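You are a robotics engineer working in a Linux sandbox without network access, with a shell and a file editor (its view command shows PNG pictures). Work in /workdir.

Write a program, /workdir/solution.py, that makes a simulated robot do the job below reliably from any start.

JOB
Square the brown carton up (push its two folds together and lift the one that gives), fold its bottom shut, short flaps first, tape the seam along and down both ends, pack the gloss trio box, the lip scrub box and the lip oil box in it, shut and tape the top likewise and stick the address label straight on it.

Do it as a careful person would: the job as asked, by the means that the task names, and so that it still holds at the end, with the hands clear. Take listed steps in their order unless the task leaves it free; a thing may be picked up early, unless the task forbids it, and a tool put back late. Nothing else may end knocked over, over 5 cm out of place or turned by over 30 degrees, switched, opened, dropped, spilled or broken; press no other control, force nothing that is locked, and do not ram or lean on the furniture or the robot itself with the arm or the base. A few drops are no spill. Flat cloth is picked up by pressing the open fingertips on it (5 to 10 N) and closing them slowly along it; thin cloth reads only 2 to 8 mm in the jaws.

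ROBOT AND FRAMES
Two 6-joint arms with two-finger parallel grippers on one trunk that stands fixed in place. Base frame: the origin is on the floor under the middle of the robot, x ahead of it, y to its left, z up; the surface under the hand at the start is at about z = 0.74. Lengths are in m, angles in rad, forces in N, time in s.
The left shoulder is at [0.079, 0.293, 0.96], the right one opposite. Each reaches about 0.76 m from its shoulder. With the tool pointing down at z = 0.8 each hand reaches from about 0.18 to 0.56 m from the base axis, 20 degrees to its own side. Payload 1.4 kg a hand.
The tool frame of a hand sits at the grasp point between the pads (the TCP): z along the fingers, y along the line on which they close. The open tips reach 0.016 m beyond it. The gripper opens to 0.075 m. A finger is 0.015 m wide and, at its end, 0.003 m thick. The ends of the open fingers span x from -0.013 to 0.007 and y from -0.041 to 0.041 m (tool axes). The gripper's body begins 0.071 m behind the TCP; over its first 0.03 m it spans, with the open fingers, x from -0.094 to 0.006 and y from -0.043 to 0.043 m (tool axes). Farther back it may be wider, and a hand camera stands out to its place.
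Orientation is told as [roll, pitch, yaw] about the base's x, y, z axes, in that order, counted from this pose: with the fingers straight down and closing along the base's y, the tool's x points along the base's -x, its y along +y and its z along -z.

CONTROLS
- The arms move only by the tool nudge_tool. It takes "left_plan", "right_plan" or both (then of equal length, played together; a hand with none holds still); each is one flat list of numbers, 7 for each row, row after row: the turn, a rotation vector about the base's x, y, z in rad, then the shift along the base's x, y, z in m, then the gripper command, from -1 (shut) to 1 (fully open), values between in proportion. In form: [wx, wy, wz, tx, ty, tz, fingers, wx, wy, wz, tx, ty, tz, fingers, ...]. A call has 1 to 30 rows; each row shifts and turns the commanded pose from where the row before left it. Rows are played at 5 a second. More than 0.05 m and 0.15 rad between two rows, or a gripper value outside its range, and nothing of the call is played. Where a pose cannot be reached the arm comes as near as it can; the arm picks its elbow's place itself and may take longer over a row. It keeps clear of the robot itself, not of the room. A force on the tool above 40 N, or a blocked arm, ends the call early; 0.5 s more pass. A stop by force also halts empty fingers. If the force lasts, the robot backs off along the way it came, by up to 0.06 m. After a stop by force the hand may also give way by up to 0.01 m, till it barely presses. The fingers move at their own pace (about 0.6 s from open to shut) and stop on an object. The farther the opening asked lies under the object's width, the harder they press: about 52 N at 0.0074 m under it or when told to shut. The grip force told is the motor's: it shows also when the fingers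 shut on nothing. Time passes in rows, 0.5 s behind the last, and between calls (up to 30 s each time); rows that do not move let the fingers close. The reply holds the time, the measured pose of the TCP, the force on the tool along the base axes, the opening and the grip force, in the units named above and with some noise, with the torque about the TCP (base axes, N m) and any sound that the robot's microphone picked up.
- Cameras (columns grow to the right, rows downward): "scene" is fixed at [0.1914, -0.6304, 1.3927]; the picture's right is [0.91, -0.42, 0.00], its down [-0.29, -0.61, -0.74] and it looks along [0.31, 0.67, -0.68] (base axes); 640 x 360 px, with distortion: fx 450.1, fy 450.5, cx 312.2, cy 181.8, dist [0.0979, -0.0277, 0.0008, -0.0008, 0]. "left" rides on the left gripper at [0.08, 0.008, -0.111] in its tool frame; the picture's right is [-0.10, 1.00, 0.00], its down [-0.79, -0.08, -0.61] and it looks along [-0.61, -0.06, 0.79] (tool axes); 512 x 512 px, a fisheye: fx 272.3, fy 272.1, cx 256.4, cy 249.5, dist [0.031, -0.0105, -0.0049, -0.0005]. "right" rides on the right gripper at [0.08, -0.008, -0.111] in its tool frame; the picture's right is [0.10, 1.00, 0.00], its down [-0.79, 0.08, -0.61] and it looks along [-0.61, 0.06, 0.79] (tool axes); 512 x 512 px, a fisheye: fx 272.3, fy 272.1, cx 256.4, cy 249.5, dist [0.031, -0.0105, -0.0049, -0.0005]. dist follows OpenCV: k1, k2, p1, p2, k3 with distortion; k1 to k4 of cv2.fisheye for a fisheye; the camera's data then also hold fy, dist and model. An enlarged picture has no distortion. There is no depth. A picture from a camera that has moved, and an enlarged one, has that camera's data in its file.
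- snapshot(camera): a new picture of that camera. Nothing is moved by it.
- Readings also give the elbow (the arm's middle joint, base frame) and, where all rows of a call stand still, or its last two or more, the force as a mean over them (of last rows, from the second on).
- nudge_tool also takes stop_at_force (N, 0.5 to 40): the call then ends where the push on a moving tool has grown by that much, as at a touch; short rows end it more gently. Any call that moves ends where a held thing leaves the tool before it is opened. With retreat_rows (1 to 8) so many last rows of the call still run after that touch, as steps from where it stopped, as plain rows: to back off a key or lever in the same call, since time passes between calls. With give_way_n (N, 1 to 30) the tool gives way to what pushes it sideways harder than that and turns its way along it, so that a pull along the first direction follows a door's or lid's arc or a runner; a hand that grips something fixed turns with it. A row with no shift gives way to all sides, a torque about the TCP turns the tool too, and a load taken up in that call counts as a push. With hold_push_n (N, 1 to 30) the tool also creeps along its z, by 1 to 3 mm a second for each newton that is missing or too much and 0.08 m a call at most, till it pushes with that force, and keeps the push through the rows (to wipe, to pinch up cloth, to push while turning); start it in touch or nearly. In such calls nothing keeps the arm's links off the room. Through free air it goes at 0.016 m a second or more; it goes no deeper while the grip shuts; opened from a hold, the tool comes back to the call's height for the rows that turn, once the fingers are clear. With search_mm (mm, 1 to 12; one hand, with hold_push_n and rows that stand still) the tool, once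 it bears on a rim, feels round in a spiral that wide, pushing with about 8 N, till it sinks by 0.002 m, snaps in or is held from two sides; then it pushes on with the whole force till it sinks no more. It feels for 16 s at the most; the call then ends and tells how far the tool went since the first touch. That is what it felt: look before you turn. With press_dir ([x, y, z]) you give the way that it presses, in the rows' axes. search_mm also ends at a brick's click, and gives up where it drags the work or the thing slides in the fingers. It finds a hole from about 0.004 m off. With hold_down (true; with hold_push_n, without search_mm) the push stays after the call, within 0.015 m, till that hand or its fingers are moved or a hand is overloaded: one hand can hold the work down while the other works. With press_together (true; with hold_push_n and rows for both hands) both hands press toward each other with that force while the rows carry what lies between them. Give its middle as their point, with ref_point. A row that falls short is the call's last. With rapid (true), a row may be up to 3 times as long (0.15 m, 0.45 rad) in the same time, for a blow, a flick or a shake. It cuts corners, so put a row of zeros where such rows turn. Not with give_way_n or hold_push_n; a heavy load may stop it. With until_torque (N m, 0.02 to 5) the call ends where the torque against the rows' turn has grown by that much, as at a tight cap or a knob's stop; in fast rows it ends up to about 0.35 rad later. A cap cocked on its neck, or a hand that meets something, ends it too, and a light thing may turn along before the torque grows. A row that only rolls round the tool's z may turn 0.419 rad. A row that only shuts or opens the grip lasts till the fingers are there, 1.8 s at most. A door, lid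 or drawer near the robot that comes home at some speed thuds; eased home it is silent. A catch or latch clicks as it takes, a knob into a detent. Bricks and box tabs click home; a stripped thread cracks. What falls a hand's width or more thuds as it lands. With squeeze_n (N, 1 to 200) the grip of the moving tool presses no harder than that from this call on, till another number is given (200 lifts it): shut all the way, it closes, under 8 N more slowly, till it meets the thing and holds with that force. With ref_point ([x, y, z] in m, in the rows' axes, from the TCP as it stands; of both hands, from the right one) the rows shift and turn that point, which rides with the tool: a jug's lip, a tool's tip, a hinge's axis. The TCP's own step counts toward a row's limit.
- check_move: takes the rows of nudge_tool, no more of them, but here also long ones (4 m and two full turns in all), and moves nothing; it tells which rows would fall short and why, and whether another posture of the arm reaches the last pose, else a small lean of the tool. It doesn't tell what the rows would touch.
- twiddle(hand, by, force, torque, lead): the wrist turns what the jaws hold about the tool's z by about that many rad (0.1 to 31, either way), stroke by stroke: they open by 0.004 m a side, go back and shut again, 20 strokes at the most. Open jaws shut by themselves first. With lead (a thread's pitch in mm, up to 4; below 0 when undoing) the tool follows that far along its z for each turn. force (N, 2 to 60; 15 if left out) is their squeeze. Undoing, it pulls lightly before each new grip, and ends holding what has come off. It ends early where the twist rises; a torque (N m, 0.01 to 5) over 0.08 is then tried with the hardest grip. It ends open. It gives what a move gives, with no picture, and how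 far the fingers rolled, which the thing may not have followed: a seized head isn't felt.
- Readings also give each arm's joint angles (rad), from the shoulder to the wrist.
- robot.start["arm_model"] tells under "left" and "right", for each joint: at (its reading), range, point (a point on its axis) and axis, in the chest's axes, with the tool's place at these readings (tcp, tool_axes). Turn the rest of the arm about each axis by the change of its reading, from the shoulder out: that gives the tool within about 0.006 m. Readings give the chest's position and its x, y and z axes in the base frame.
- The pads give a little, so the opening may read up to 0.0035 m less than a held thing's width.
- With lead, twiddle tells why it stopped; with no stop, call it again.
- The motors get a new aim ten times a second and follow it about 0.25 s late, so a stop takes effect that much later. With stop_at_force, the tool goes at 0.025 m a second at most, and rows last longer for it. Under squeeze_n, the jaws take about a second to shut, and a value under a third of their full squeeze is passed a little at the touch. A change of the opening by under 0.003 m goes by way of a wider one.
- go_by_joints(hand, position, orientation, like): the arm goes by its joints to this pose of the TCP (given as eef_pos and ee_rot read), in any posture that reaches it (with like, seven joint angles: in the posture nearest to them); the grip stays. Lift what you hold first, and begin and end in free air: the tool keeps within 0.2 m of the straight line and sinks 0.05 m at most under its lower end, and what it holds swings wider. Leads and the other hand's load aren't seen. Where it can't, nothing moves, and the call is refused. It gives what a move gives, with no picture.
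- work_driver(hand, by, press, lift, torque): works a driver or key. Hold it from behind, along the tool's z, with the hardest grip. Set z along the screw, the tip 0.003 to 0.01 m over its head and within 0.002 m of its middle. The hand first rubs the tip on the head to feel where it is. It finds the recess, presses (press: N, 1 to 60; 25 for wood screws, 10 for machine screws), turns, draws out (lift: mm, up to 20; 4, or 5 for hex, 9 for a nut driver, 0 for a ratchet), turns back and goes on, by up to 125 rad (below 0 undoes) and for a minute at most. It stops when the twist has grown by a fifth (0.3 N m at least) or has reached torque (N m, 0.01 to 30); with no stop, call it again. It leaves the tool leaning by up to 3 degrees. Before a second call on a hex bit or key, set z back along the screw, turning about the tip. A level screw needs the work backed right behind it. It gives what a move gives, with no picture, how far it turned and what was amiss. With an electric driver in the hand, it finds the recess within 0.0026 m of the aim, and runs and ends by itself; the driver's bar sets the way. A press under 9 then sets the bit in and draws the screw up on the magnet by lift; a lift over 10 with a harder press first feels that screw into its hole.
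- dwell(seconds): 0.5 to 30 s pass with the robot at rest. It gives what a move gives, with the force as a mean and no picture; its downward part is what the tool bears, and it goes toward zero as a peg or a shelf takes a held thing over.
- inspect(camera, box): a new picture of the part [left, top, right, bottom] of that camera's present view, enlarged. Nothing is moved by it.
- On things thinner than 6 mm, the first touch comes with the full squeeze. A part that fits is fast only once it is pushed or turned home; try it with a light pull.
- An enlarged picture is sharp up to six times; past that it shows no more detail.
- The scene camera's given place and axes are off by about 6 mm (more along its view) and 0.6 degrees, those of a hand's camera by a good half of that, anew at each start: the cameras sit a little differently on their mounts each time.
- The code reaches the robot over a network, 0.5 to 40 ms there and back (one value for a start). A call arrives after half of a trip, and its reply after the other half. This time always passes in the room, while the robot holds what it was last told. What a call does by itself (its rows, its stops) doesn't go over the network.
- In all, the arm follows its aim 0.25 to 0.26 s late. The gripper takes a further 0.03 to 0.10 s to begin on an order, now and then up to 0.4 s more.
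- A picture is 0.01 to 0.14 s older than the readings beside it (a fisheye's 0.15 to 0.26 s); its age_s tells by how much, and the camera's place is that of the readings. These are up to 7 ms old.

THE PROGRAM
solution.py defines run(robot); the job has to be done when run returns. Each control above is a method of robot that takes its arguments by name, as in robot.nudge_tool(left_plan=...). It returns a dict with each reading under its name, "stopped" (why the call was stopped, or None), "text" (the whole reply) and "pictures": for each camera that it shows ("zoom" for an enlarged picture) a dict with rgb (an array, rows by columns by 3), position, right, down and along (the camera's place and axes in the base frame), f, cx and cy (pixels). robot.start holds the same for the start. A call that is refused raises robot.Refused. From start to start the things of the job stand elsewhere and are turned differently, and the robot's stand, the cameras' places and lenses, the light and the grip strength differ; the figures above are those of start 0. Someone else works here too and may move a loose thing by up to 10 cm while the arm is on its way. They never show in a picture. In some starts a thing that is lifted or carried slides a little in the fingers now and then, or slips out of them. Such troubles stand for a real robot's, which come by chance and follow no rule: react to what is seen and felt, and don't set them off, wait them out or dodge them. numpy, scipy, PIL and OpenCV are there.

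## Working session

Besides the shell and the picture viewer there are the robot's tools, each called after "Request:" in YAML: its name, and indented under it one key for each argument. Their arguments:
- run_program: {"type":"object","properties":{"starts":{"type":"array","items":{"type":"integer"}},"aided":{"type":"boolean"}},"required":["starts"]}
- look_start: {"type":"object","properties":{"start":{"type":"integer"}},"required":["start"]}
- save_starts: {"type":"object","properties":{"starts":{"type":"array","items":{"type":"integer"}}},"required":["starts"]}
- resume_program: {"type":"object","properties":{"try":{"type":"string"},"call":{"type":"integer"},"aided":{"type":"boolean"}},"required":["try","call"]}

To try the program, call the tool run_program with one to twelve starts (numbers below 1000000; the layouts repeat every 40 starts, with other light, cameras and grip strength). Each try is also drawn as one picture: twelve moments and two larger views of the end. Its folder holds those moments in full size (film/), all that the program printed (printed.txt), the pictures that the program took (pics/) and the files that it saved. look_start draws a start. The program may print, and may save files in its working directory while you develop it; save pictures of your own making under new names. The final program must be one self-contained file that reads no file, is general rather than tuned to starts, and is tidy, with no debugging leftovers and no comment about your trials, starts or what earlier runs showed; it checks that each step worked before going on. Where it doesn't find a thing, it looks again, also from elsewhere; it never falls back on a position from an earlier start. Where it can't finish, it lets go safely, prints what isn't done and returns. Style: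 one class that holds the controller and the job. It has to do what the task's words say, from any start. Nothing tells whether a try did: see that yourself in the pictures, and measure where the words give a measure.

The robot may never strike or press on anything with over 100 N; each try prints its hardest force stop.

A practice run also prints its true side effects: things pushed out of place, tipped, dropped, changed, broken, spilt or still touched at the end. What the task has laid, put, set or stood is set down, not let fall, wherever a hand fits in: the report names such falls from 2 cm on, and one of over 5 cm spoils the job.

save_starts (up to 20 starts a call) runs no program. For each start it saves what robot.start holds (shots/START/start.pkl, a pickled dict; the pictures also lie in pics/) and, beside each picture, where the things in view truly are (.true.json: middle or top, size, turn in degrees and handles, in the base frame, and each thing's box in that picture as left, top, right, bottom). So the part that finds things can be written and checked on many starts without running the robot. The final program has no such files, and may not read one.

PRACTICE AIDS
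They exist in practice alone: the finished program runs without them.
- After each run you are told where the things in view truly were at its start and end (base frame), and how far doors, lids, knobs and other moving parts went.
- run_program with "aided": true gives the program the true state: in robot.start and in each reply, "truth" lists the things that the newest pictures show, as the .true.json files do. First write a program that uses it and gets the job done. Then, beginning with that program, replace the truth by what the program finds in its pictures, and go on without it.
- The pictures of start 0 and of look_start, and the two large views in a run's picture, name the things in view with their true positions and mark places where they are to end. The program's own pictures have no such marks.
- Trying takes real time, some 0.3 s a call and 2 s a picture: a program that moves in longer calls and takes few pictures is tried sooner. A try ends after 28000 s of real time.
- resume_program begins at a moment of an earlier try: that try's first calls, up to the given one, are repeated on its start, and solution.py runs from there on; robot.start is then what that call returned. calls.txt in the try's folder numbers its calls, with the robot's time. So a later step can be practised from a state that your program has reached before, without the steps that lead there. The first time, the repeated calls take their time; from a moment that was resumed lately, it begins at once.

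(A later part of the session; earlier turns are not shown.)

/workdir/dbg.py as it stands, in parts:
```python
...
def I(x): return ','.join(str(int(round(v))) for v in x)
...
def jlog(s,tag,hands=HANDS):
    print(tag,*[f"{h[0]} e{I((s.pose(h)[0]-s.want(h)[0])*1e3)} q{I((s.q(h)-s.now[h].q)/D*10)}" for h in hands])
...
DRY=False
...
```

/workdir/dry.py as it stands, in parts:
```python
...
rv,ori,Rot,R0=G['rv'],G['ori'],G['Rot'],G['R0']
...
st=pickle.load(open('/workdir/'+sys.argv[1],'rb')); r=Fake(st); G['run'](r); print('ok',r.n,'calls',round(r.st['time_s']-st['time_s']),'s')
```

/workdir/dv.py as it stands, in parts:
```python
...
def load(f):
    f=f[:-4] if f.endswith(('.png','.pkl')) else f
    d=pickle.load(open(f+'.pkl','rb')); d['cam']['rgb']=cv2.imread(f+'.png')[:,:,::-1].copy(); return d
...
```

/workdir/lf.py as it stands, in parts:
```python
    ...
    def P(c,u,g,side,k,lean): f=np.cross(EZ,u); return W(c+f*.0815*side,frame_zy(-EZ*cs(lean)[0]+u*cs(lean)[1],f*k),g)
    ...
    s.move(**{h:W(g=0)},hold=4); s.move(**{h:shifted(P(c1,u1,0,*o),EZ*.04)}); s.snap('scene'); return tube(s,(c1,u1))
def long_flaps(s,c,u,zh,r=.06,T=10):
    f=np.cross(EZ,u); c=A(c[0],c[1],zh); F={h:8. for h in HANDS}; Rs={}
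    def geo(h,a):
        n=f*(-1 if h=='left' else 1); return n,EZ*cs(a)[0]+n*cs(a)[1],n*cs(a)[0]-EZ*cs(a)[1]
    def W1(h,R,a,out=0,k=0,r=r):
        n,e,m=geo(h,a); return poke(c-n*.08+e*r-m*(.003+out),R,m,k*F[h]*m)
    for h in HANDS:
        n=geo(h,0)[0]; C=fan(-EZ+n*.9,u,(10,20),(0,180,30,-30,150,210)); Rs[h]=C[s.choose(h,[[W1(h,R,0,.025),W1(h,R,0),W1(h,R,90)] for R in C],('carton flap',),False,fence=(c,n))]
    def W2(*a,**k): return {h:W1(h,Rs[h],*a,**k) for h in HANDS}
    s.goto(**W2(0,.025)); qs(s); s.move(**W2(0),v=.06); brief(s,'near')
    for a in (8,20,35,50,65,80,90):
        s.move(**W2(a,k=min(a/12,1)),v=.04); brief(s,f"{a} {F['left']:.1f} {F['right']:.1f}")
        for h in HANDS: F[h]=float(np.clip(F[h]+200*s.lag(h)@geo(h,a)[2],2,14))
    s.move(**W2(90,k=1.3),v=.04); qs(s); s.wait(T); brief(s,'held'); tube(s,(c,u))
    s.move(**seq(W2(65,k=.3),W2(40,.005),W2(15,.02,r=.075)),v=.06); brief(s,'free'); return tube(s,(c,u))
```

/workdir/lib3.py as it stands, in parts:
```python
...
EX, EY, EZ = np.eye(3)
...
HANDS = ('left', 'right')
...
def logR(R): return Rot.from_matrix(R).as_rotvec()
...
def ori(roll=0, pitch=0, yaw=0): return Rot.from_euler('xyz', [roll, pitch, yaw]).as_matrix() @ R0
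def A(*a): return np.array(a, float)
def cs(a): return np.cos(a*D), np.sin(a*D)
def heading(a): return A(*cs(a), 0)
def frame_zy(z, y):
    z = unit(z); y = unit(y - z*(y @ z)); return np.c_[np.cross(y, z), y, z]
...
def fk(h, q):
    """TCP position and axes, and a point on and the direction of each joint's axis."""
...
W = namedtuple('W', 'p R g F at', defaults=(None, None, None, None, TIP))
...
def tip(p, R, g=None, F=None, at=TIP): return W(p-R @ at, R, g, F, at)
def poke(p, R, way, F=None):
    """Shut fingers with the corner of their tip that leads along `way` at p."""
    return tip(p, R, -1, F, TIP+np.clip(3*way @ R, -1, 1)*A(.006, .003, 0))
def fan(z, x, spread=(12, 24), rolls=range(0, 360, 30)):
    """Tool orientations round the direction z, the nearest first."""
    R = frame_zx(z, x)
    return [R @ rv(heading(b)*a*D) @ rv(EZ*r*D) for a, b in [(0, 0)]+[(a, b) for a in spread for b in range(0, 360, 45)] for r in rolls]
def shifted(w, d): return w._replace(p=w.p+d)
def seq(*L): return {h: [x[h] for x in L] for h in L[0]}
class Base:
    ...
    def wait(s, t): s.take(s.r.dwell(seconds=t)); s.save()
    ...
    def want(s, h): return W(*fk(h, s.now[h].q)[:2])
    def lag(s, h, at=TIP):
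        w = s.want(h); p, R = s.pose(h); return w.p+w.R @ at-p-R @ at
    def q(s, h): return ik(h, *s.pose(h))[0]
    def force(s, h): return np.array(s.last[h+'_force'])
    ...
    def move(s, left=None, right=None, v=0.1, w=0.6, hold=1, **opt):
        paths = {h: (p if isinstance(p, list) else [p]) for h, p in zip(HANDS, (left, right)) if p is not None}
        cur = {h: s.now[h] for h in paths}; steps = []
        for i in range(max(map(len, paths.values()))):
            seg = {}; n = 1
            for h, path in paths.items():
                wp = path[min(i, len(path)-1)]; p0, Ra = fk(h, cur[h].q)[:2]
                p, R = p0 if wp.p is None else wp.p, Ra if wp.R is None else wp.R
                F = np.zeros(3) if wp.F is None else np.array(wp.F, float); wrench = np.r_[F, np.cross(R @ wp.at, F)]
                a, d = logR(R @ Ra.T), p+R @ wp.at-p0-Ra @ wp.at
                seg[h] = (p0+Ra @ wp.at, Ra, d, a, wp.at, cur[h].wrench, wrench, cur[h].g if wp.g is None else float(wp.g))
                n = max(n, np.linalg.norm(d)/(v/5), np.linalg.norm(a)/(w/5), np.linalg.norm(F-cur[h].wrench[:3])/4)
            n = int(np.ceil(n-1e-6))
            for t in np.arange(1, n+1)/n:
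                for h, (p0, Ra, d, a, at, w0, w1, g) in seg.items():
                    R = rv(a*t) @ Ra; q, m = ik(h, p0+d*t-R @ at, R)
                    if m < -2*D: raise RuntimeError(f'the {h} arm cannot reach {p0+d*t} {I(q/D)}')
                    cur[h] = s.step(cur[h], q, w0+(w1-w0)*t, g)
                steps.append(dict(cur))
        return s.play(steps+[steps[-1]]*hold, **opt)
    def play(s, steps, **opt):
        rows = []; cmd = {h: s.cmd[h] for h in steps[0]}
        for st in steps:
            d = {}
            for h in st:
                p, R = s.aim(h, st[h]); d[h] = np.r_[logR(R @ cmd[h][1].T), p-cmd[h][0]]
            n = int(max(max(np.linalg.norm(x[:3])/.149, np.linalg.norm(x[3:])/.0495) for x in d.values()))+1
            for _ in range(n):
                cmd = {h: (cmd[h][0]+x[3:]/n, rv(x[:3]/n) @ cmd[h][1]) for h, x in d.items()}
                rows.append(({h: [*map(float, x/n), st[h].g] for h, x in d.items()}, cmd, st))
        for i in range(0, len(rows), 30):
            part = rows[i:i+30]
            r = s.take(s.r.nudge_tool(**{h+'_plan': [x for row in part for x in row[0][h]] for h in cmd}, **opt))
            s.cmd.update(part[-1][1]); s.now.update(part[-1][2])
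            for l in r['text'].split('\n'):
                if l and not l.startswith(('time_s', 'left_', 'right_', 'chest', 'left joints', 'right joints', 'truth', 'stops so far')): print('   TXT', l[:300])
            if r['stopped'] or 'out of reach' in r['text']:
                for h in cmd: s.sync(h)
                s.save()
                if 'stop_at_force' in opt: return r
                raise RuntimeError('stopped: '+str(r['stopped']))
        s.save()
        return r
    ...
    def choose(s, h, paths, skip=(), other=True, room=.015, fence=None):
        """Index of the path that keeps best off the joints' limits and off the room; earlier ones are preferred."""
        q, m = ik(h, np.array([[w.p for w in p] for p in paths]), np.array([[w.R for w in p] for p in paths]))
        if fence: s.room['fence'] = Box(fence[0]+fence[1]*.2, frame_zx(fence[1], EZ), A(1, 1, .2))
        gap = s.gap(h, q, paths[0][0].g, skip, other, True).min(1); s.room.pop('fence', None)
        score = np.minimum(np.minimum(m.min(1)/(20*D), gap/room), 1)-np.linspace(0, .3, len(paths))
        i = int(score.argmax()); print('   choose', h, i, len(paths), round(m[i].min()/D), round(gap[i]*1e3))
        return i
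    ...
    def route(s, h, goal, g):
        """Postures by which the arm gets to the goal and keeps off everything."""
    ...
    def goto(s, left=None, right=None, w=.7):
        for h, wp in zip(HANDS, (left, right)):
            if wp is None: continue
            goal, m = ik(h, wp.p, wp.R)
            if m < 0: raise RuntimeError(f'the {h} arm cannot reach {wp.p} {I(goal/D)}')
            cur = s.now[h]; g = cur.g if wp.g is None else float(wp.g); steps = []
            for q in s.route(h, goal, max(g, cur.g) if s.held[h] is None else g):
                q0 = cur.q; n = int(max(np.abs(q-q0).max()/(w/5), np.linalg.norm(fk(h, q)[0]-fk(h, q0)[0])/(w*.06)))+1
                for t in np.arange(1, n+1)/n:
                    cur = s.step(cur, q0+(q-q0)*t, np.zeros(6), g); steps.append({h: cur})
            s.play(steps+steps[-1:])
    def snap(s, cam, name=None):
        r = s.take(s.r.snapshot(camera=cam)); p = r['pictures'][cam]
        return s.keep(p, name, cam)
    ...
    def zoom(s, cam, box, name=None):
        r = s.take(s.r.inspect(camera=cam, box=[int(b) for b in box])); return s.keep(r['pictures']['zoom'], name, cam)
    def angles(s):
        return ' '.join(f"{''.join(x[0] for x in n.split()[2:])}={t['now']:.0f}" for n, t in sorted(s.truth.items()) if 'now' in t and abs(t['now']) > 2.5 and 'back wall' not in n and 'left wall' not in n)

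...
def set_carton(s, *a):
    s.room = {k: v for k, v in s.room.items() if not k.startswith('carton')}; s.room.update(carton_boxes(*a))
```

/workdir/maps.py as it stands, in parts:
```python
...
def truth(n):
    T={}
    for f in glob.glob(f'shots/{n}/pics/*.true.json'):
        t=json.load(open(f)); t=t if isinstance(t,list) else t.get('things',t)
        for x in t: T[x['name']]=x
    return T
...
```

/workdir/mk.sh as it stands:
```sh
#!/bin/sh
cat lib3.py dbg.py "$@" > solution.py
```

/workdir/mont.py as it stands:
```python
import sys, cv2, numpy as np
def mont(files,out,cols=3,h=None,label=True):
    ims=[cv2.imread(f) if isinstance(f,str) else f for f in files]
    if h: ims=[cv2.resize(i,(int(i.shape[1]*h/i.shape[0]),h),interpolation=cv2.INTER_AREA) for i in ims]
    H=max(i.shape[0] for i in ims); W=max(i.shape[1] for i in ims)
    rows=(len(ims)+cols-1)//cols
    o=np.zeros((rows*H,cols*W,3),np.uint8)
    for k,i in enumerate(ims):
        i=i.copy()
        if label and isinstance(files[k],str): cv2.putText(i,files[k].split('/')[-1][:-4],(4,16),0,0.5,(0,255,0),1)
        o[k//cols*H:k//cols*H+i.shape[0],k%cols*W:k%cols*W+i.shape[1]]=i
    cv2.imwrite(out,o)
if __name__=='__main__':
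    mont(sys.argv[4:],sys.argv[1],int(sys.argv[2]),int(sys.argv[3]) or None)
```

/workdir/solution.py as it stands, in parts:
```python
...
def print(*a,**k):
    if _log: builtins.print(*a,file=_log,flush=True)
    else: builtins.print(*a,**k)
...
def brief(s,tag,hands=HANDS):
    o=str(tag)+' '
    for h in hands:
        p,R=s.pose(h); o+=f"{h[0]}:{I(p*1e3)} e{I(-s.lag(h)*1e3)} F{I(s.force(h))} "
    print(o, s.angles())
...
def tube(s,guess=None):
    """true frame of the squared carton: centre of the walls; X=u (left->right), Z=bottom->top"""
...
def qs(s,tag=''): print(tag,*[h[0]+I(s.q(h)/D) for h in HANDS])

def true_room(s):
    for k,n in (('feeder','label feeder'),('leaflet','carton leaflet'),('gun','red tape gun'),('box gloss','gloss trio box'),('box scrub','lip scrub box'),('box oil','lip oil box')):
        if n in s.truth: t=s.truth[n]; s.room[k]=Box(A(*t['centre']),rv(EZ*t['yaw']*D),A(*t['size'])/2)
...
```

```bash
cd /workdir
python3 - <<'E'
s=open('lib3.py').read()
s=s.replace("""            s.cmd.update(part[-1][1]); s.now.update(part[-1][2])
""","""            s.cmd.update(part[-1][1]); s.now.update(part[-1][2])
            if i+30 >= len(rows) and not r['stopped']:
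                with open('jl.txt', 'a') as fh:
                    for h in cmd: fh.write(json.dumps([h, s.load[h][0], *[np.round(x, 5).tolist() for x in (s.now[h].q, s.now[h].way, s.now[h].wrench, s.q(h), np.array([st[h].q for st in ([steps[0]]*6+steps)[-6:]]))]])+'\\n')
""")
s=s.replace("""            n = int(np.ceil(n-1e-6))
            for t in np.arange(1, n+1)/n:""","""            for t in pace(n, i == max(map(len, paths.values()))-1):""")
s=s.replace("""            for q in s.route(h, goal, max(g, cur.g) if s.held[h] is None else g):
                q0 = cur.q; n = int(max(np.abs(q-q0).max()/(w/5), np.linalg.norm(fk(h, q)[0]-fk(h, q0)[0])/(w*.06)))+1
                for t in np.arange(1, n+1)/n:""","""            for q in s.route(h, goal, max(g, cur.g) if s.held[h] is None else g):
                q0 = cur.q; n = max(np.abs(q-q0).max()/(w/5), np.linalg.norm(fk(h, q)[0]-fk(h, q0)[0])/(w*.06), 1)
                for t in pace(n, q is goal):""")
s=s.replace("def seq(*L)","""def pace(n, ease):
    \"\"\"Fractions of a way of n rows, with a gentle end if asked.\"\"\"
    t = np.cumsum([1]*int(np.ceil(n-.999))+[.6, .3, .1] if ease and n > 1.5 else [1]*int(np.ceil(n-1e-6))); return t/t[-1]
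def seq(*L)""")
open('lib3.py','w').write(s)
s=open('lf.py').read()
i=s.index('def long_flaps')
s=s[:i]+'''def fold_pair(s,c,n0,half,zh,F0,T=4,r=.06):
    """folds the two flaps whose hinges lie at c -+ n0*half; the left hand works toward +n0"""
    c=A(c[0],c[1],zh); Rs={}; N={'left':n0,'right':-n0}; u=np.cross(EZ,n0)
    def geo(h,a): n=N[h]; return n,EZ*cs(a)[0]+n*cs(a)[1],n*cs(a)[0]-EZ*cs(a)[1]
    def on(h,R,a,out=0,F=None,r=r):
        n,e,m=geo(h,a); return poke(c-n*half+e*r-m*(.003+out),R,m,F)
    def stop(h,R,out=0,F=None): return on(h,R,0,out,F,-.02)
    for h in HANDS:
        n=N[h]; C=fan(-EZ+n*.9,u,(10,20),(0,180,30,-30,150,210)); Rs[h]=C[s.choose(h,[[on(h,R,0,.025),on(h,R,0),on(h,R,90),stop(h,R,.005)] for R in C],('carton flap',),False,fence=(c,n))]
    s.goto(right=on('right',Rs['right'],0,.025),left=stop('left',Rs['left'],.025)); qs(s)
    for h,o in (('right','left'),('left','right')):
        F=F0; R=Rs[h]
        s.move(**{h:on(h,R,0),o:stop(o,Rs[o])},v=.06); brief(s,'near')
        for a in (10,25,45,65,80,90):
            n,e,m=geo(h,a); P=F*(m-e*.4*cs(a)[0])
            s.move(**{h:on(h,R,a,0,P),o:stop(o,Rs[o],0,-n*(P@n))},v=.05); brief(s,f"{a} {F:.1f}")
            F=float(np.clip(F+150*s.lag(h)@m,F0*.5,F0*1.6))
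        s.wait(T)
        path=[on(h,R,65,0,F*.3*geo(h,65)[2]),on(h,R,40,.005),on(h,R,15,.02,r=.07)]
        if h=='right': s.move(right=path+[on(h,R,0,.025),stop(h,R,.025)],left=[stop(o,Rs[o])]*3+[stop(o,Rs[o],.025),on(o,Rs[o],0,.025)],v=.08)
        else: s.move(left=path,right=[stop(o,Rs[o])]*2+[stop(o,Rs[o],.03)],v=.08)
        brief(s,'free'); c1,R1=tube(s,(c,u))
    return c1,R1
def hold_flaps(s,c,u,zt,xh=.06,F=16):
    f=np.cross(EZ,u); c=A(c[0],c[1],zt)-u*xh
    C=[frame_zy(-EZ*cs(a)[0]+u*cs(a)[1],f*k) for a in (40,35,45,30) for k in (1,-1)]
    R=C[s.choose('left',[[tip(c+EZ*.07,R,1),tip(c+EZ*.004,R,0)] for R in C],('carton flap',))]
    s.goto(left=tip(c+EZ*.075,R,1)); qs(s)
    s.move(left=[tip(c+EZ*.045,R,1),tip(c+EZ*.025,R,.6,-EZ*F*.6),tip(c+EZ*.004,R,.3,-EZ*F)],v=.03); brief(s,'hold'); print(s.last['left_grip_width'])
    return tube(s,(c+u*xh,u))
'''
open('lf.py','w').write(s)
E
cat > e11.py <<'E'
def run(robot):
    s=Base(robot)
    c,R=tube(s,(A(.44,-.038,.87),heading(-30))); true_room(s)
    u=R[:,0]*np.sign(-R[1,0]); set_carton(s,c,u,.923,(None,0))
    c,R=fold_pair(s,c,-np.cross(EZ,u),.08,.92,8.5)
    u=R[:,0]*np.sign(-R[1,0]); set_carton(s,c,u,.923,(None,45))
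    s.goto(right=W(A(.36,-.42,.98),ori(0,0,0),1)); s.snap('right')
    hold_flaps(s,c,u,.923)
E
./mk.sh lf.py e11.py; python3 dry.py runs/032_start26/start.pkl; sed -n 34,46p runs/032_start26/calls.txt
```

```text
restored (1.5, None)
   choose left 71 102 10 19
   choose right 1 102 51 26
 l-16,47,61,57,134,30 r7,0,114,37,58,46
   choose left 0 8 51 40
 l-46,11,92,38,80,-13 r-19,20,80,79,90,-19
0.04875
ok 21 calls 55 s
34 88.8 s nudge_tool
35 93.1 s nudge_tool
36 96.9 s nudge_tool
37 98.6 s nudge_tool
38 100.5 s nudge_tool
39 104.5 s nudge_tool
40 106.2 s nudge_tool
41 107.3 s nudge_tool
42 107.3 s snapshot
43 112.9 s nudge_tool
44 115.3 s nudge_tool
45 116.6 s nudge_tool
46 117.8 s nudge_tool
```

Request:
resume_program:
  try: "032_start26"
  call: 42
  aided: true

```text
start 26: the program ran to its end; ended at 164 s after 24 calls; force stops 0; side effects: parcel back bottom is still touched; parcel front bottom is still touched; picture: runs/033_start26/film.png
truly, at the start (base frame, m): brown carton middle [0.428, -0.116, 0.742], turned -101.0 degrees; gloss trio box middle [0.338, 0.254, 0.753], turned 96.0 degrees; brown carton inside top [0.384, -0.107, 0.823], turned -101.0 degrees; lip scrub box middle [0.483, 0.357, 0.76], turned -58.0 degrees; lip oil box middle [0.317, 0.119, 0.756], turned 109.0 degrees; address label middle [0.579, 0.162, 0.815], turned -103.0 degrees; brown carton left bottom flap middle [0.348, -0.07, 0.748], turned to 0.0 degrees (shut 90.0, open 0.0); brown carton front bottom flap middle [0.338, -0.099, 0.742], turned to 0.0 degrees (shut 90.0, open 0.0); brown carton left wall middle [0.434, -0.086, 0.748], turned to 2.0 degrees (shut 90.0, open 0.0); brown carton back bottom flap middle [0.308, -0.256, 0.751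], turned to 0.0 degrees (shut 90.0, open 0.0); brown carton back wall middle [0.398, -0.273, 0.751], turned to 178.0 degrees (shut 90.0, open 0.0); brown carton right bottom flap middle [0.307, -0.286, 0.745], turned to -0.0 degrees (shut 90.0, open 0.0); brown carton left top flap middle [0.52, -0.103, 0.748], turned to 0.0 degrees (shut 90.0, open 0.0); brown carton front top flap middle [0.518, -0.133, 0.742], turned to 0.0 degrees (shut 90.0, open 0.0); brown carton right wall middle [0.392, -0.303, 0.745], turned to 2.0 degrees (shut 90.0, open 0.0); label feeder middle [0.604, 0.156, 0.777], turned -103.0 degrees
truly, at the end (base frame, m): brown carton middle [0.397, -0.111, 0.871], turned -30.0 degrees; gloss trio box middle [0.338, 0.254, 0.753], turned 96.0 degrees; brown carton inside top [0.438, -0.041, 0.916], turned -30.0 degrees; lip oil box middle [0.317, 0.119, 0.756], turned 109.0 degrees; brown carton left bottom flap middle [0.379, -0.008, 0.918], turned to 90.3 degrees (shut 90.0, open 0.0); brown carton left wall middle [0.345, 0.014, 0.871], turned to 87.6 degrees (shut 90.0, open 0.0); brown carton front bottom flap middle [0.418, -0.076, 0.922], turned to 90.0 degrees (shut 90.0, open 0.0); brown carton back bottom flap middle [0.465, -0.008, 0.922], turned to 90.3 degrees (shut 90.0, open 0.0); brown carton back wall middle [0.485, 0.027, 0.871], turned to 92.4 degrees (shut 90.0, open 0.0); brown carton left top flap middle [0.345, 0.014, 0.784], turned to -0.0 degrees (shut 90.0, open 0.0); brown carton right bottom flap middle [0.504, -0.077, 0.918], turned to 90.0 degrees (shut 90.0, open 0.0); brown carton front top flap middle [0.397, -0.111, 0.78], turned to 0.5 degrees (shut 90.0, open 0.0); brown carton right wall middle [0.538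, -0.099, 0.871], turned to 87.6 degrees (shut 90.0, open 0.0); brown carton right top flap middle [0.538, -0.099, 0.784], turned to -0.0 degrees (shut 90.0, open 0.0); red tape gun middle [0.453, -0.576, 0.769], turned 21.0 degrees; label feeder middle [0.604, 0.156, 0.777], turned -103.0 degrees
truly, parts that move: brown carton left bottom flap turns from 90 (shut) to 0 (open) degrees: 0 at the start, 0 to 90.6 on the way, 90.3 at the end; brown carton front bottom flap turns from 90 (shut) to 0 (open) degrees: 0 at the start, -1.5 to 90.3 on the way, 90 at the end; brown carton left wall turns from 90 (shut) to 0 (open) degrees: 2 at the start, 2 to 88.9 on the way, 87.6 at the end; brown carton back bottom flap turns from 90 (shut) to 0 (open) degrees: 0 at the start, -1.3 to 90.3 on the way, 90.3 at the end; brown carton back wall turns from 90 (shut) to 0 (open) degrees: 178 at the start, 91.1 to 178 on the way, 92.4 at the end; brown carton right bottom flap turns from 90 (shut) to 0 (open) degrees: -0 at the start, -0 to 90 on the way, 90 at the end; brown carton left top flap turns from 90 (shut) to 0 (open) degrees: 0 at the start, 0 to 0 on the way, -0 at the end; brown carton front top flap turns from 90 (shut) to 0 (open) degrees: 0 at the start, 0 to 5.8 on the way, 0.5 at the end
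```

```bash
cd /workdir; R=$(ls -d runs/* | tail -1); cat $R/log.txt; tail -2 $R/calls.txt
```

```text
restored (np.float64(0.07863932898415557), '/workdir/runs/032_start26/states3.pkl', 107.3)
   tube 11 440,-38,871 u 86,-50,0 w 0,0,-100 res 2.2
   choose left 71 102 9 19
   choose right 1 102 50 26
 l-16,45,64,57,135,32 r8,-1,111,42,60,46
near l:473,54,906 e-10,6,-2 F8,-1,0 r:387,-122,999 e-5,-1,9 F-5,-1,-2  lbf=90 rbf=86 rw=88
10 8.5 l:467,45,906 e-17,-3,-1 F10,4,0 r:394,-109,995 e-4,3,5 F-7,-5,0  fbf=11 lbf=90 rbf=86 rw=88
25 8.6 l:467,45,906 e-16,-3,-1 F10,3,-1 r:400,-99,991 e-6,0,5 F-6,-6,3  fbf=22 lbf=90 rbf=86 rw=88
45 9.3 l:467,46,906 e-16,-2,-2 F7,2,-1 r:409,-82,978 e-6,0,2 F-4,-4,4  fbf=43 lbf=90 rbf=86 rw=88
65 9.9 l:467,47,906 e-16,-1,-2 F6,0,0 r:416,-70,962 e-7,-2,-1 F-3,-2,5  fbf=62 lbf=90 rbf=87 rw=88
80 10.1 l:468,48,906 e-15,0,-2 F1,1,-1 r:416,-69,940 e-10,-5,-8 F2,0,7  fbf=83 ftf=5 lbf=90 rbf=89 rw=88
90 9.1 l:469,49,906 e-14,1,-2 F5,-1,-1 r:415,-70,932 e-11,-8,-6 F2,1,7  fbf=90 ftf=6 lbf=90 rbf=90 rw=88
free l:489,77,992 e-7,7,4 F-9,2,-4 r:374,-145,922 e-5,-3,12 F1,0,3  fbf=52 lbf=90 rbf=86 rw=88
   tube 11 438,-43,871 u 86,-50,0 w 0,0,-100 res 2.7
near l:475,52,987 e-8,4,-1 F6,0,2 r:387,-123,920 e-5,-2,10 F-5,-2,0  fbf=52 lbf=90 rbf=86 rw=88
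10 8.5 l:463,36,984 e-16,-2,-4 F11,3,5 r:390,-120,923 e-2,1,13 F-8,-6,-2  bbf=12 fbf=52 lbf=90 rbf=86 rw=88
25 6.9 l:462,34,984 e-11,11,-2 F11,5,7 r:390,-120,922 e-2,1,12 F-7,-5,-1  bbf=14 fbf=52 lbf=90 rbf=86 rw=88
45 7.3 l:454,19,976 e-12,14,-2 F7,4,7 r:390,-121,922 e-2,0,12 F-5,-4,0  bbf=37 fbf=52 lbf=90 rbf=87 rw=89
65 7.8 l:446,7,958 e-11,14,-5 F5,3,7 r:390,-121,922 e-2,0,11 F-5,-4,0  bbf=67 fbf=52 lbf=90 rbf=89 rw=89
80 7.5 l:444,3,940 e-9,16,-9 F8,0,8 r:390,-121,922 e-2,0,11 F-5,-2,0  bbf=90 fbf=52 lbf=90 rbf=90 rw=89
90 6.4 l:444,3,940 e-8,17,1 F6,3,9 r:390,-122,921 e-2,-1,11 F-3,-2,1  bbf=90 fbf=52 lbf=90 rbf=90 rw=89
free l:477,52,1006 e-8,5,3 F-10,1,-5 r:376,-149,924 e-1,-2,13 F4,1,-1  bbf=52 fbf=52 lbf=90 rbf=89 rw=88
   tube 11 441,-44,871 u 86,-51,0 w 0,0,-100 res 2.5
   choose left 0 8 51 40
 l-46,9,93,38,81,-12 r-19,19,80,80,91,-20
hold l:364,4,936 e-18,12,-4 F-3,1,23 r:358,-422,992 e-2,-2,12 F-4,3,-3  bbf=90 fbf=90 lbf=90 rbf=90 rw=88
0.0484
   tube 11 441,-42,871 u 86,-51,0 w 0,0,-100 res 3.2
65 160.7 s nudge_tool
66 164.4 s nudge_tool
```

```bash
cd /workdir; cat > gn.py <<'E'
ROL=A(.141,-.050,0)
GB=np.array([[x,-.017,0,.019] for x in (-.14,-.11,-.08,-.05)]+[[.036,.009,0,.058],[.11,-.03,0,.028],[.141,-.05,0,.013]])
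def grasp(t,fl=-1,xg=-.045): return A(xg,-.017,-.004),frame_zy(A(np.sin(t*D),0,-np.cos(t*D)),EY*fl)
def gun_true(s):
    t=s.truth['red tape gun']; return A(*t['centre']),rv(EZ*t['yaw']*D)
def pick_gun(s,t=15):
    o,G=gun_true(s); gp,gR=grasp(t); p,R=o+G@gp,G@gR
    s.goto(right=W(p+EZ*.07,R,.6)); qs(s); s.snap('right')
    s.move(right=W(p),v=.06); brief(s,'at gun',['right'])
    s.move(right=W(g=-1),hold=6); print('width',s.last['right_grip_width'],s.last['right_grasp_force']); brief(s,'shut',['right']); s.snap('right')
    s.room.pop('gun',0); s.held['right']=np.c_[(GB[:,:3]-gp)@gR,GB[:,3]]; s.mem['grasp']=(gp,gR)
    s.move(right=W(p+EZ*.08),v=.05); s.wait(1);  brief(s,'lifted',['right']); jlog(s,'',['right']); s.snap('right'); print(s.truth['red tape gun'],s.last['right_moment'])
def gun_at(s,c,X,a,b,th,F=None):
    gp,gR=s.mem['grasp']
    gx=-X*cs(th)[0]-EZ*cs(th)[1]; gy=-X*cs(th)[1]+EZ*cs(th)[0]; G=np.c_[gx,gy,np.cross(gx,gy)]
    return tip(c+X*a+EZ*b,G@gR,None,F,(ROL-gp)@gR)
E
cat > e12.py <<'E'
def run(robot):
    s=Base(robot); true_room(s)
    c,R=tube(s,(A(.44,-.04,.87),heading(-30))); u=R[:,0]*np.sign(-R[1,0]); c[2]=.923
    pick_gun(s)
    s.goto(right=gun_at(s,c,-u,-.17,-.02,72),w=.4); s.wait(1); brief(s,'ready',['right']); jlog(s,'',['right']); qs(s)
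    s.snap('right'); s.snap('left'); s.snap('scene'); print(s.truth['red tape gun'],s.last['right_moment'])
E
./mk.sh gn.py e12.py; python3 dry.py runs/033_start26/end.pkl
```

```text
restored (np.float64(0.0), '/workdir/runs/033_start26/states3.pkl', 164.4)
 l-47,11,107,25,81,-12 r-50,42,80,54,78,109
      ! right {'gun': -26} 9
      ! right {'gun': -26} 9
width 0.02 0.1
      ! right {'table': -20} 9
 r e0,4,14 q10,-4,-37,56,22,-3
{'name': 'red tape gun', 'centre': [0.453, -0.576, 0.769], 'size': [0.307, 0.125, 0.058], 'yaw': 21.0, 'tilt': 0, 'foot_top_z': [0.74, 0.798], 'handles': [[0.372, -0.626, 0.769]]} [0.01, -0.09, -0.05]
 r e0,4,14 q2,-10,7,-35,-3,17
 l-47,11,107,25,81,-12 r11,15,92,-1,47,-31
{'name': 'red tape gun', 'centre': [0.453, -0.576, 0.769], 'size': [0.307, 0.125, 0.058], 'yaw': 21.0, 'tilt': 0, 'foot_top_z': [0.74, 0.798], 'handles': [[0.372, -0.626, 0.769]]} [0.01, -0.09, -0.05]
ok 7 calls 28 s
```

Request:
resume_program:
  try: "033_start26"
  call: 66
  aided: true

```text
start 26: the program ran to its end; ended at 195 s after 15 calls; force stops 0; side effects: parcel back bottom is still touched; parcel front bottom is still touched; tape gun is still touched; picture: runs/034_start26/film.png
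truly, at the start (base frame, m): brown carton middle [0.428, -0.116, 0.742], turned -101.0 degrees; gloss trio box middle [0.338, 0.254, 0.753], turned 96.0 degrees; brown carton inside top [0.384, -0.107, 0.823], turned -101.0 degrees; lip scrub box middle [0.483, 0.357, 0.76], turned -58.0 degrees; lip oil box middle [0.317, 0.119, 0.756], turned 109.0 degrees; address label middle [0.579, 0.162, 0.815], turned -103.0 degrees; brown carton left bottom flap middle [0.348, -0.07, 0.748], turned to 0.0 degrees (shut 90.0, open 0.0); brown carton front bottom flap middle [0.338, -0.099, 0.742], turned to 0.0 degrees (shut 90.0, open 0.0); brown carton left wall middle [0.434, -0.086, 0.748], turned to 2.0 degrees (shut 90.0, open 0.0); brown carton back bottom flap middle [0.308, -0.256, 0.751], turned to 0.0 degrees (shut 90.0, open 0.0); brown carton back wall middle [0.398, -0.273, 0.751], turned to 178.0 degrees (shut 90.0, open 0.0); brown carton right bottom flap middle [0.307, -0.286, 0.745], turned to -0.0 degrees (shut 90.0, open 0.0); brown carton left top flap middle [0.52, -0.103, 0.748], turned to 0.0 degrees (shut 90.0, open 0.0); brown carton front top flap middle [0.518, -0.133, 0.742], turned to 0.0 degrees (shut 90.0, open 0.0); brown carton right wall middle [0.392, -0.303, 0.745], turned to 2.0 degrees (shut 90.0, open 0.0); label feeder middle [0.604, 0.156, 0.777], turned -103.0 degrees
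truly, at the end (base frame, m): brown carton middle [0.398, -0.11, 0.871], turned -30.0 degrees; gloss trio box middle [0.338, 0.254, 0.753], turned 96.0 degrees; brown carton inside top [0.439, -0.039, 0.916], turned -30.0 degrees; lip scrub box middle [0.483, 0.357, 0.76], turned -58.0 degrees; lip oil box middle [0.317, 0.119, 0.756], turned 109.0 degrees; address label middle [0.579, 0.162, 0.815], turned -103.0 degrees; brown carton left bottom flap middle [0.38, -0.006, 0.918], turned to 90.3 degrees (shut 90.0, open 0.0); brown carton left wall middle [0.346, 0.016, 0.871], turned to 87.6 degrees (shut 90.0, open 0.0); red tape gun middle [0.577, -0.122, 1.011], turned -54.0 degrees; brown carton front bottom flap middle [0.418, -0.075, 0.922], turned to 90.2 degrees (shut 90.0, open 0.0); brown carton back bottom flap middle [0.466, -0.007, 0.922], turned to 90.3 degrees (shut 90.0, open 0.0); brown carton back wall middle [0.486, 0.028, 0.871], turned to 92.4 degrees (shut 90.0, open 0.0); brown carton right bottom flap middle [0.504, -0.075, 0.918], turned to 90.0 degrees (shut 90.0, open 0.0); brown carton left top flap middle [0.346, 0.016, 0.784], turned to -0.0 degrees (shut 90.0, open 0.0); brown carton right wall middle [0.538, -0.097, 0.871], turned to 87.6 degrees (shut 90.0, open 0.0); brown carton front top flap middle [0.398, -0.11, 0.78], turned to 0.1 degrees (shut 90.0, open 0.0)
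truly, parts that move: brown carton left bottom flap turns from 90 (shut) to 0 (open) degrees: 0 at the start, 0 to 90.4 on the way, 90.3 at the end; brown carton front bottom flap turns from 90 (shut) to 0 (open) degrees: 0 at the start, 0 to 90.3 on the way, 90.2 at the end; brown carton left wall turns from 90 (shut) to 0 (open) degrees: 2 at the start, 2 to 88.9 on the way, 87.6 at the end; brown carton back bottom flap turns from 90 (shut) to 0 (open) degrees: 0 at the start, -1.2 to 90.3 on the way, 90.3 at the end; brown carton back wall turns from 90 (shut) to 0 (open) degrees: 178 at the start, 91.1 to 178 on the way, 92.4 at the end; brown carton right bottom flap turns from 90 (shut) to 0 (open) degrees: -0 at the start, -0 to 90 on the way, 90 at the end; brown carton left top flap turns from 90 (shut) to 0 (open) degrees: 0 at the start, 0 to 0 on the way, -0 at the end; brown carton front top flap turns from 90 (shut) to 0 (open) degrees: 0 at the start, 0 to 5.8 on the way, 0.1 at the end
```

```bash
cd /workdir; R=$(ls -d runs/* | tail -1); cat $R/log.txt; tail -2 $R/calls.txt; python3 mont.py v/m.png 3 400 $R/0*.png
```

```text
restored (np.float64(0.030000000000000027), '/workdir/runs/033_start26/states3.pkl', 164.4)
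   tube 12 441,-41,871 u 86,-52,0 w 0,0,-100 res 2.8
 l-47,11,107,25,81,-12 r-51,42,81,54,76,107
at gun r:413,-610,782 e-4,-1,17 F1,0,2  bbf=90 fbf=90 lbf=90 rbf=90 rw=88
width 0.0217 54.1
shut r:414,-609,782 e-4,-1,17 F1,-1,5  bbf=90 fbf=90 lbf=90 rbf=90 rw=88
lifted r:404,-605,831 e-14,4,-14 F0,0,-8  bbf=90 fbf=90 lbf=90 rbf=90 rw=88
 r e-13,3,-14 q-3,32,-35,58,22,-14
{'name': 'red tape gun', 'centre': [0.444, -0.575, 0.813], 'size': [0.307, 0.125, 0.058], 'yaw': 21.0, 'tilt': 5, 'foot_top_z': [0.772, 0.855], 'handles': [[0.362, -0.624, 0.817]]} [-0.2, 0.12, 0.05]
ready r:555,-115,1056 e-12,-3,-36 F5,0,-2  bbf=90 fbf=90 lbf=90 rbf=90 rw=88
 r e-11,-3,-34 q2,8,11,54,11,11
 l-47,11,108,24,80,-12 r10,17,93,7,49,-31
{'name': 'red tape gun', 'centre': [0.577, -0.122, 1.011], 'size': [0.307, 0.125, 0.058], 'yaw': -54.0, 'tilt': 86, 'foot_top_z': [0.846, 1.175], 'handles': [[0.552, -0.098, 1.099]]} [0.03, 0.3, -0.03]
80 195.3 s snapshot
81 195.3 s snapshot
```

View /workdir/v/m.png

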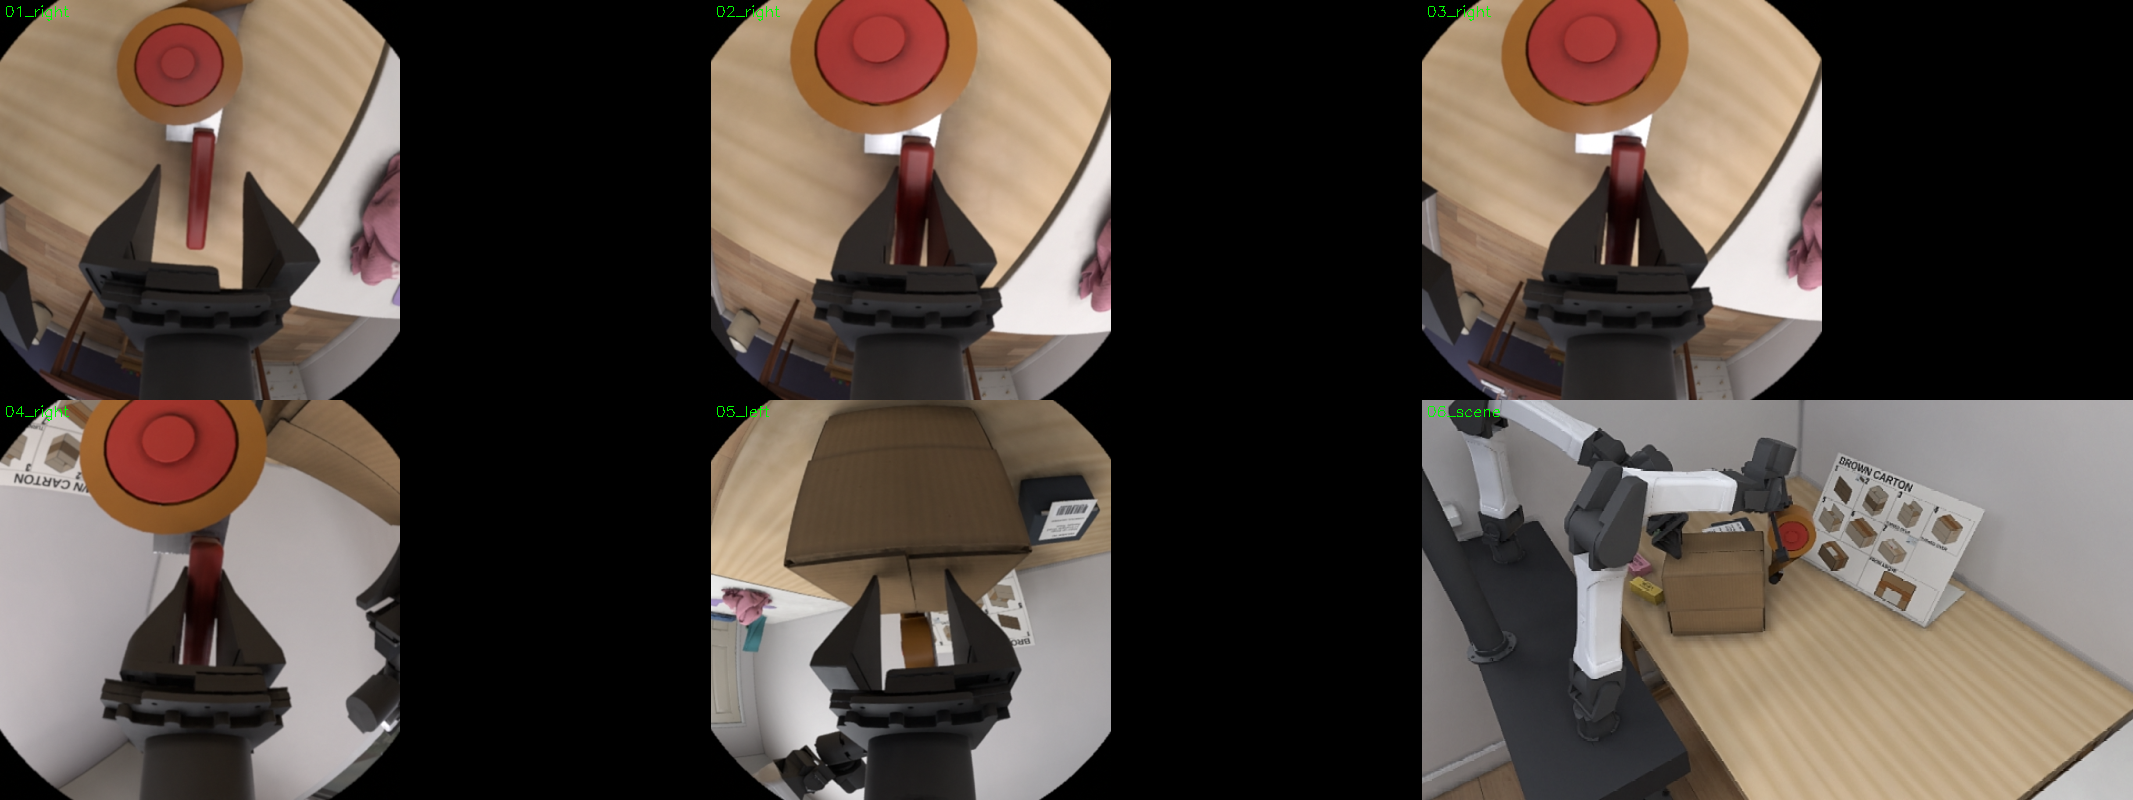

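```bash
cd /workdir; python3 - <<'E'
from dv import *
st=pickle.load(open('runs/028_start26/states.pkl','rb')); k=max(st); v=pickle.loads(st[k]); print(k)
s0=pickle.load(open('runs/032_start26/start.pkl','rb')); off={}
for h in HANDS:
    p,R=A(*s0[h+'_eef_pos']),ori(*s0[h+'_ee_rot']); off[h]=(v['cmd'][h][0]-p,R.T@v['cmd'][h][1]); print(off[h][0],logR(off[h][1])/D)
pickle.dump(off,open('v/off.pkl','wb'))
E
cat > e13.py <<'E'
def views(s,tag):
    print(tag,'gun',s.truth['red tape gun']['centre'],[ {k:v for k,v in t.items() if k!='box'} for n,t in s.truth.items() if 'tape' in n and 'gun' not in n])
    s.zoom('scene',[230,90,460,250],tag)
def run(robot):
    s=Base(robot); true_room(s); s.room.pop('gun',0)
    off=pickle.load(open('/workdir/v/off.pkl','rb'))
    if not DRY:
        for h in HANDS: s.cmd[h]=(s.cmd[h][0]+off[h][0],s.cmd[h][1]@off[h][1])
    c,R=tube(s,(A(.44,-.04,.87),heading(-30))); u=R[:,0]*np.sign(-R[1,0]); c[2]=.923; X=-u
    gp,gR=grasp(15); gp=gp+A(-.005,0,.012); s.mem['grasp']=(gp,gR); s.load['right']=(3.5,(A(.03,0,0)-gp)@gR)
    L=s.want('left'); L=W(L.p+A(-.015,.01,0),L.R)
    def left(F): return L._replace(F=F-16*EZ)
    def go(tag,*P,F=None,v=.03):
        s.move(right=[gun_at(s,c,X,*p) for p in P],left=left(-X*((P[-1][3]@X) if len(P[-1])>3 else 0)),v=v,w=.3)
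        print(tag,'lag',I(s.lag('right',(ROL-gp)@gR)@np.c_[X,np.cross(EZ,X),EZ]*1e3),'F',I(s.force('right')@np.c_[X,np.cross(EZ,X),EZ]),s.angles()); jlog(s,'  ',['right']); 
    go('free',(-.16,-.035,72)); views(s,'a')
    go('touch',(-.125,-.035,72),(-.125,-.035,72,X*6)); views(s,'b')
    go('up',(-.125,-.005,72,X*6)); views(s,'c'); tube(s,(c,u))
    go('corner',(-.122,.009,72,(X-EZ)*4),(-.11,.012,72,-EZ*6+X*2)); views(s,'d')
    go('top',(-.06,.012,75,-EZ*6+X*2)); views(s,'e')
    go('top',(-.01,.012,80,-EZ*6+X*2)); views(s,'f'); tube(s,(c,u)); s.snap('right'); s.snap('left')
E
./mk.sh gn.py e13.py; python3 dry.py runs/034_start26/end.pkl | grep -v "^  *r e\|gun \["
```

```text
(88.8, np.float64(0.397), np.float64(0.06), np.float64(1.015), np.float64(0.395), np.float64(-0.218), np.float64(1.013))
[-0.0083  0.0055  0.0037] [ 0.7917 -0.438   0.4159]
[-0.002   0.0002  0.0133] [ 1.3647 -0.9426 -1.1771]
restored (np.float64(0.0), '/workdir/runs/034_start26/states3.pkl', 195.2)
free lag -28,-31,44 F -5,-2,-2 bbf=90 fbf=90 lbf=90 rbf=90 rw=88
      ! right {'carton': -11} 45
touch lag -28,-31,44 F -5,-2,-2 bbf=90 fbf=90 lbf=90 rbf=90 rw=88
      ! right {'carton': -9} 48
up lag -28,-31,44 F -5,-2,-2 bbf=90 fbf=90 lbf=90 rbf=90 rw=88
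      ! right {'carton': -6} 48
corner lag -28,-31,44 F -5,-2,-2 bbf=90 fbf=90 lbf=90 rbf=90 rw=88
top lag -28,-31,42 F -5,-2,-2 bbf=90 fbf=90 lbf=90 rbf=90 rw=88
top lag -28,-31,40 F -5,-2,-2 bbf=90 fbf=90 lbf=90 rbf=90 rw=88
ok 6 calls 15 s
```

Request:
resume_program:
  try: "034_start26"
  call: 81
  aided: true

```text
start 26: the program ran to its end; ended at 211 s after 14 calls; force stops 0; side effects: parcel back bottom is still touched; parcel front bottom is still touched; tape gun is still touched; picture: runs/035_start26/film.png
truly, at the start (base frame, m): brown carton middle [0.428, -0.116, 0.742], turned -101.0 degrees; gloss trio box middle [0.338, 0.254, 0.753], turned 96.0 degrees; brown carton inside top [0.384, -0.107, 0.823], turned -101.0 degrees; lip scrub box middle [0.483, 0.357, 0.76], turned -58.0 degrees; lip oil box middle [0.317, 0.119, 0.756], turned 109.0 degrees; address label middle [0.579, 0.162, 0.815], turned -103.0 degrees; brown carton left bottom flap middle [0.348, -0.07, 0.748], turned to 0.0 degrees (shut 90.0, open 0.0); brown carton front bottom flap middle [0.338, -0.099, 0.742], turned to 0.0 degrees (shut 90.0, open 0.0); brown carton left wall middle [0.434, -0.086, 0.748], turned to 2.0 degrees (shut 90.0, open 0.0); brown carton back bottom flap middle [0.308, -0.256, 0.751], turned to 0.0 degrees (shut 90.0, open 0.0); brown carton back wall middle [0.398, -0.273, 0.751], turned to 178.0 degrees (shut 90.0, open 0.0); brown carton right bottom flap middle [0.307, -0.286, 0.745], turned to -0.0 degrees (shut 90.0, open 0.0); brown carton left top flap middle [0.52, -0.103, 0.748], turned to 0.0 degrees (shut 90.0, open 0.0); brown carton front top flap middle [0.518, -0.133, 0.742], turned to 0.0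 degrees (shut 90.0, open 0.0); brown carton right wall middle [0.392, -0.303, 0.745], turned to 2.0 degrees (shut 90.0, open 0.0); label feeder middle [0.604, 0.156, 0.777], turned -103.0 degrees
truly, at the end (base frame, m): brown carton middle [0.376, -0.103, 0.879], turned -35.0 degrees; gloss trio box middle [0.338, 0.254, 0.753], turned 96.0 degrees; brown carton inside top [0.42, -0.034, 0.923], turned -35.0 degrees; lip scrub box middle [0.483, 0.357, 0.76], turned -58.0 degrees; lip oil box middle [0.317, 0.119, 0.756], turned 109.0 degrees; address label middle [0.579, 0.162, 0.815], turned -103.0 degrees; brown carton left bottom flap middle [0.363, 0.004, 0.92], turned to 90.3 degrees (shut 90.0, open 0.0); brown carton left wall middle [0.334, 0.026, 0.871], turned to 87.7 degrees (shut 90.0, open 0.0); red tape gun middle [0.514, -0.115, 1.061], turned -52.0 degrees; brown carton front bottom flap middle [0.397, -0.067, 0.929], turned to 90.3 degrees (shut 90.0, open 0.0); brown carton back bottom flap middle [0.448, -0.003, 0.929], turned to 90.3 degrees (shut 90.0, open 0.0); brown carton back wall middle [0.475, 0.028, 0.879], turned to 92.3 degrees (shut 90.0, open 0.0); brown carton right bottom flap middle [0.482, -0.074, 0.931], turned to 90.0 degrees (shut 90.0, open 0.0); brown carton left top flap middle [0.339, 0.022, 0.783], turned to -0.0 degrees (shut 90.0, open 0.0); brown carton front top flap middle [0.382, -0.107, 0.788], turned to -0.0 degrees (shut 90.0, open 0.0); brown carton right wall middle [0.517, -0.101, 0.887], turned to 87.7 degrees (shut 90.0, open 0.0)
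truly, parts that move: brown carton left bottom flap turns from 90 (shut) to 0 (open) degrees: 0 at the start, 0 to 90.3 on the way, 90.3 at the end; brown carton front bottom flap turns from 90 (shut) to 0 (open) degrees: 0 at the start, 0 to 90.3 on the way, 90.3 at the end; brown carton left wall turns from 90 (shut) to 0 (open) degrees: 2 at the start, 2 to 87.7 on the way, 87.7 at the end; brown carton back bottom flap turns from 90 (shut) to 0 (open) degrees: 0 at the start, 0 to 90.3 on the way, 90.3 at the end; brown carton back wall turns from 90 (shut) to 0 (open) degrees: 178 at the start, 92.3 to 178 on the way, 92.3 at the end; brown carton right bottom flap turns from 90 (shut) to 0 (open) degrees: -0 at the start, -0 to 90 on the way, 90 at the end; brown carton left top flap turns from 90 (shut) to 0 (open) degrees: 0 at the start, 0 to 0 on the way, -0 at the end; brown carton front top flap turns from 90 (shut) to 0 (open) degrees: 0 at the start, 0 to 0.5 on the way, -0 at the end
```

```bash
cd /workdir; R=$(ls -d runs/* | tail -1); cat $R/log.txt; tail -2 $R/calls.txt; python3 mont.py v/m.png 3 400 $R/0[1-6]*.png
```

```text
restored (np.float64(0.1104918032786841), '/workdir/runs/034_start26/states3.pkl', 195.2)
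   tube 10 442,-41,871 u 86,-52,0 w 0,0,-100 res 3.4
free lag -7,-6,13 F -5,-6,-2 bbf=90 fbf=90 lbf=90 rbf=90 rw=88
   r e0,0,-12 q0,12,-6,20,-1,0
a gun [0.575, -0.12, 1.024] []
touch lag 2,-9,9 F -12,-4,-2 bbf=90 fbf=90 lbf=90 rbf=90 rw=88
   r e3,-6,-9 q-4,7,-3,14,11,0
b gun [0.553, -0.114, 1.029] []
   TXT heard: rip
up lag 1,-10,17 F -7,0,-9 bbf=90 fbf=90 lbf=90 rbf=90 rw=88
   r e4,-6,-17 q-4,11,7,6,12,1
c gun [0.554, -0.114, 1.051] []
   tube 10 442,-41,870 u 85,-52,0 w 0,0,-100 res 3.1
corner lag 16,-31,41 F -10,-3,-3 bbf=90 fbf=90 lbf=90 rbf=90 rw=88
   r e13,-20,-40 q-13,28,9,25,39,-16
d gun [0.548, -0.124, 1.044] []
top lag 52,-43,35 F -13,-4,-2 bbf=90 fbf=90 lbf=90 rbf=90 rw=88
   r e25,-34,-38 q-21,25,11,23,74,-61
e gun [0.527, -0.122, 1.05] []
top lag 89,-43,25 F -15,-3,-2 bbf=90 fbf=90 lbf=90 rbf=90 rw=88
   r e38,-43,-29 q-26,24,5,15,95,-111
f gun [0.514, -0.115, 1.061] []
   tube 10 425,-38,878 u 81,-58,7 w 6,-5,-100 res 2.7
94 210.9 s snapshot
95 210.9 s snapshot
```

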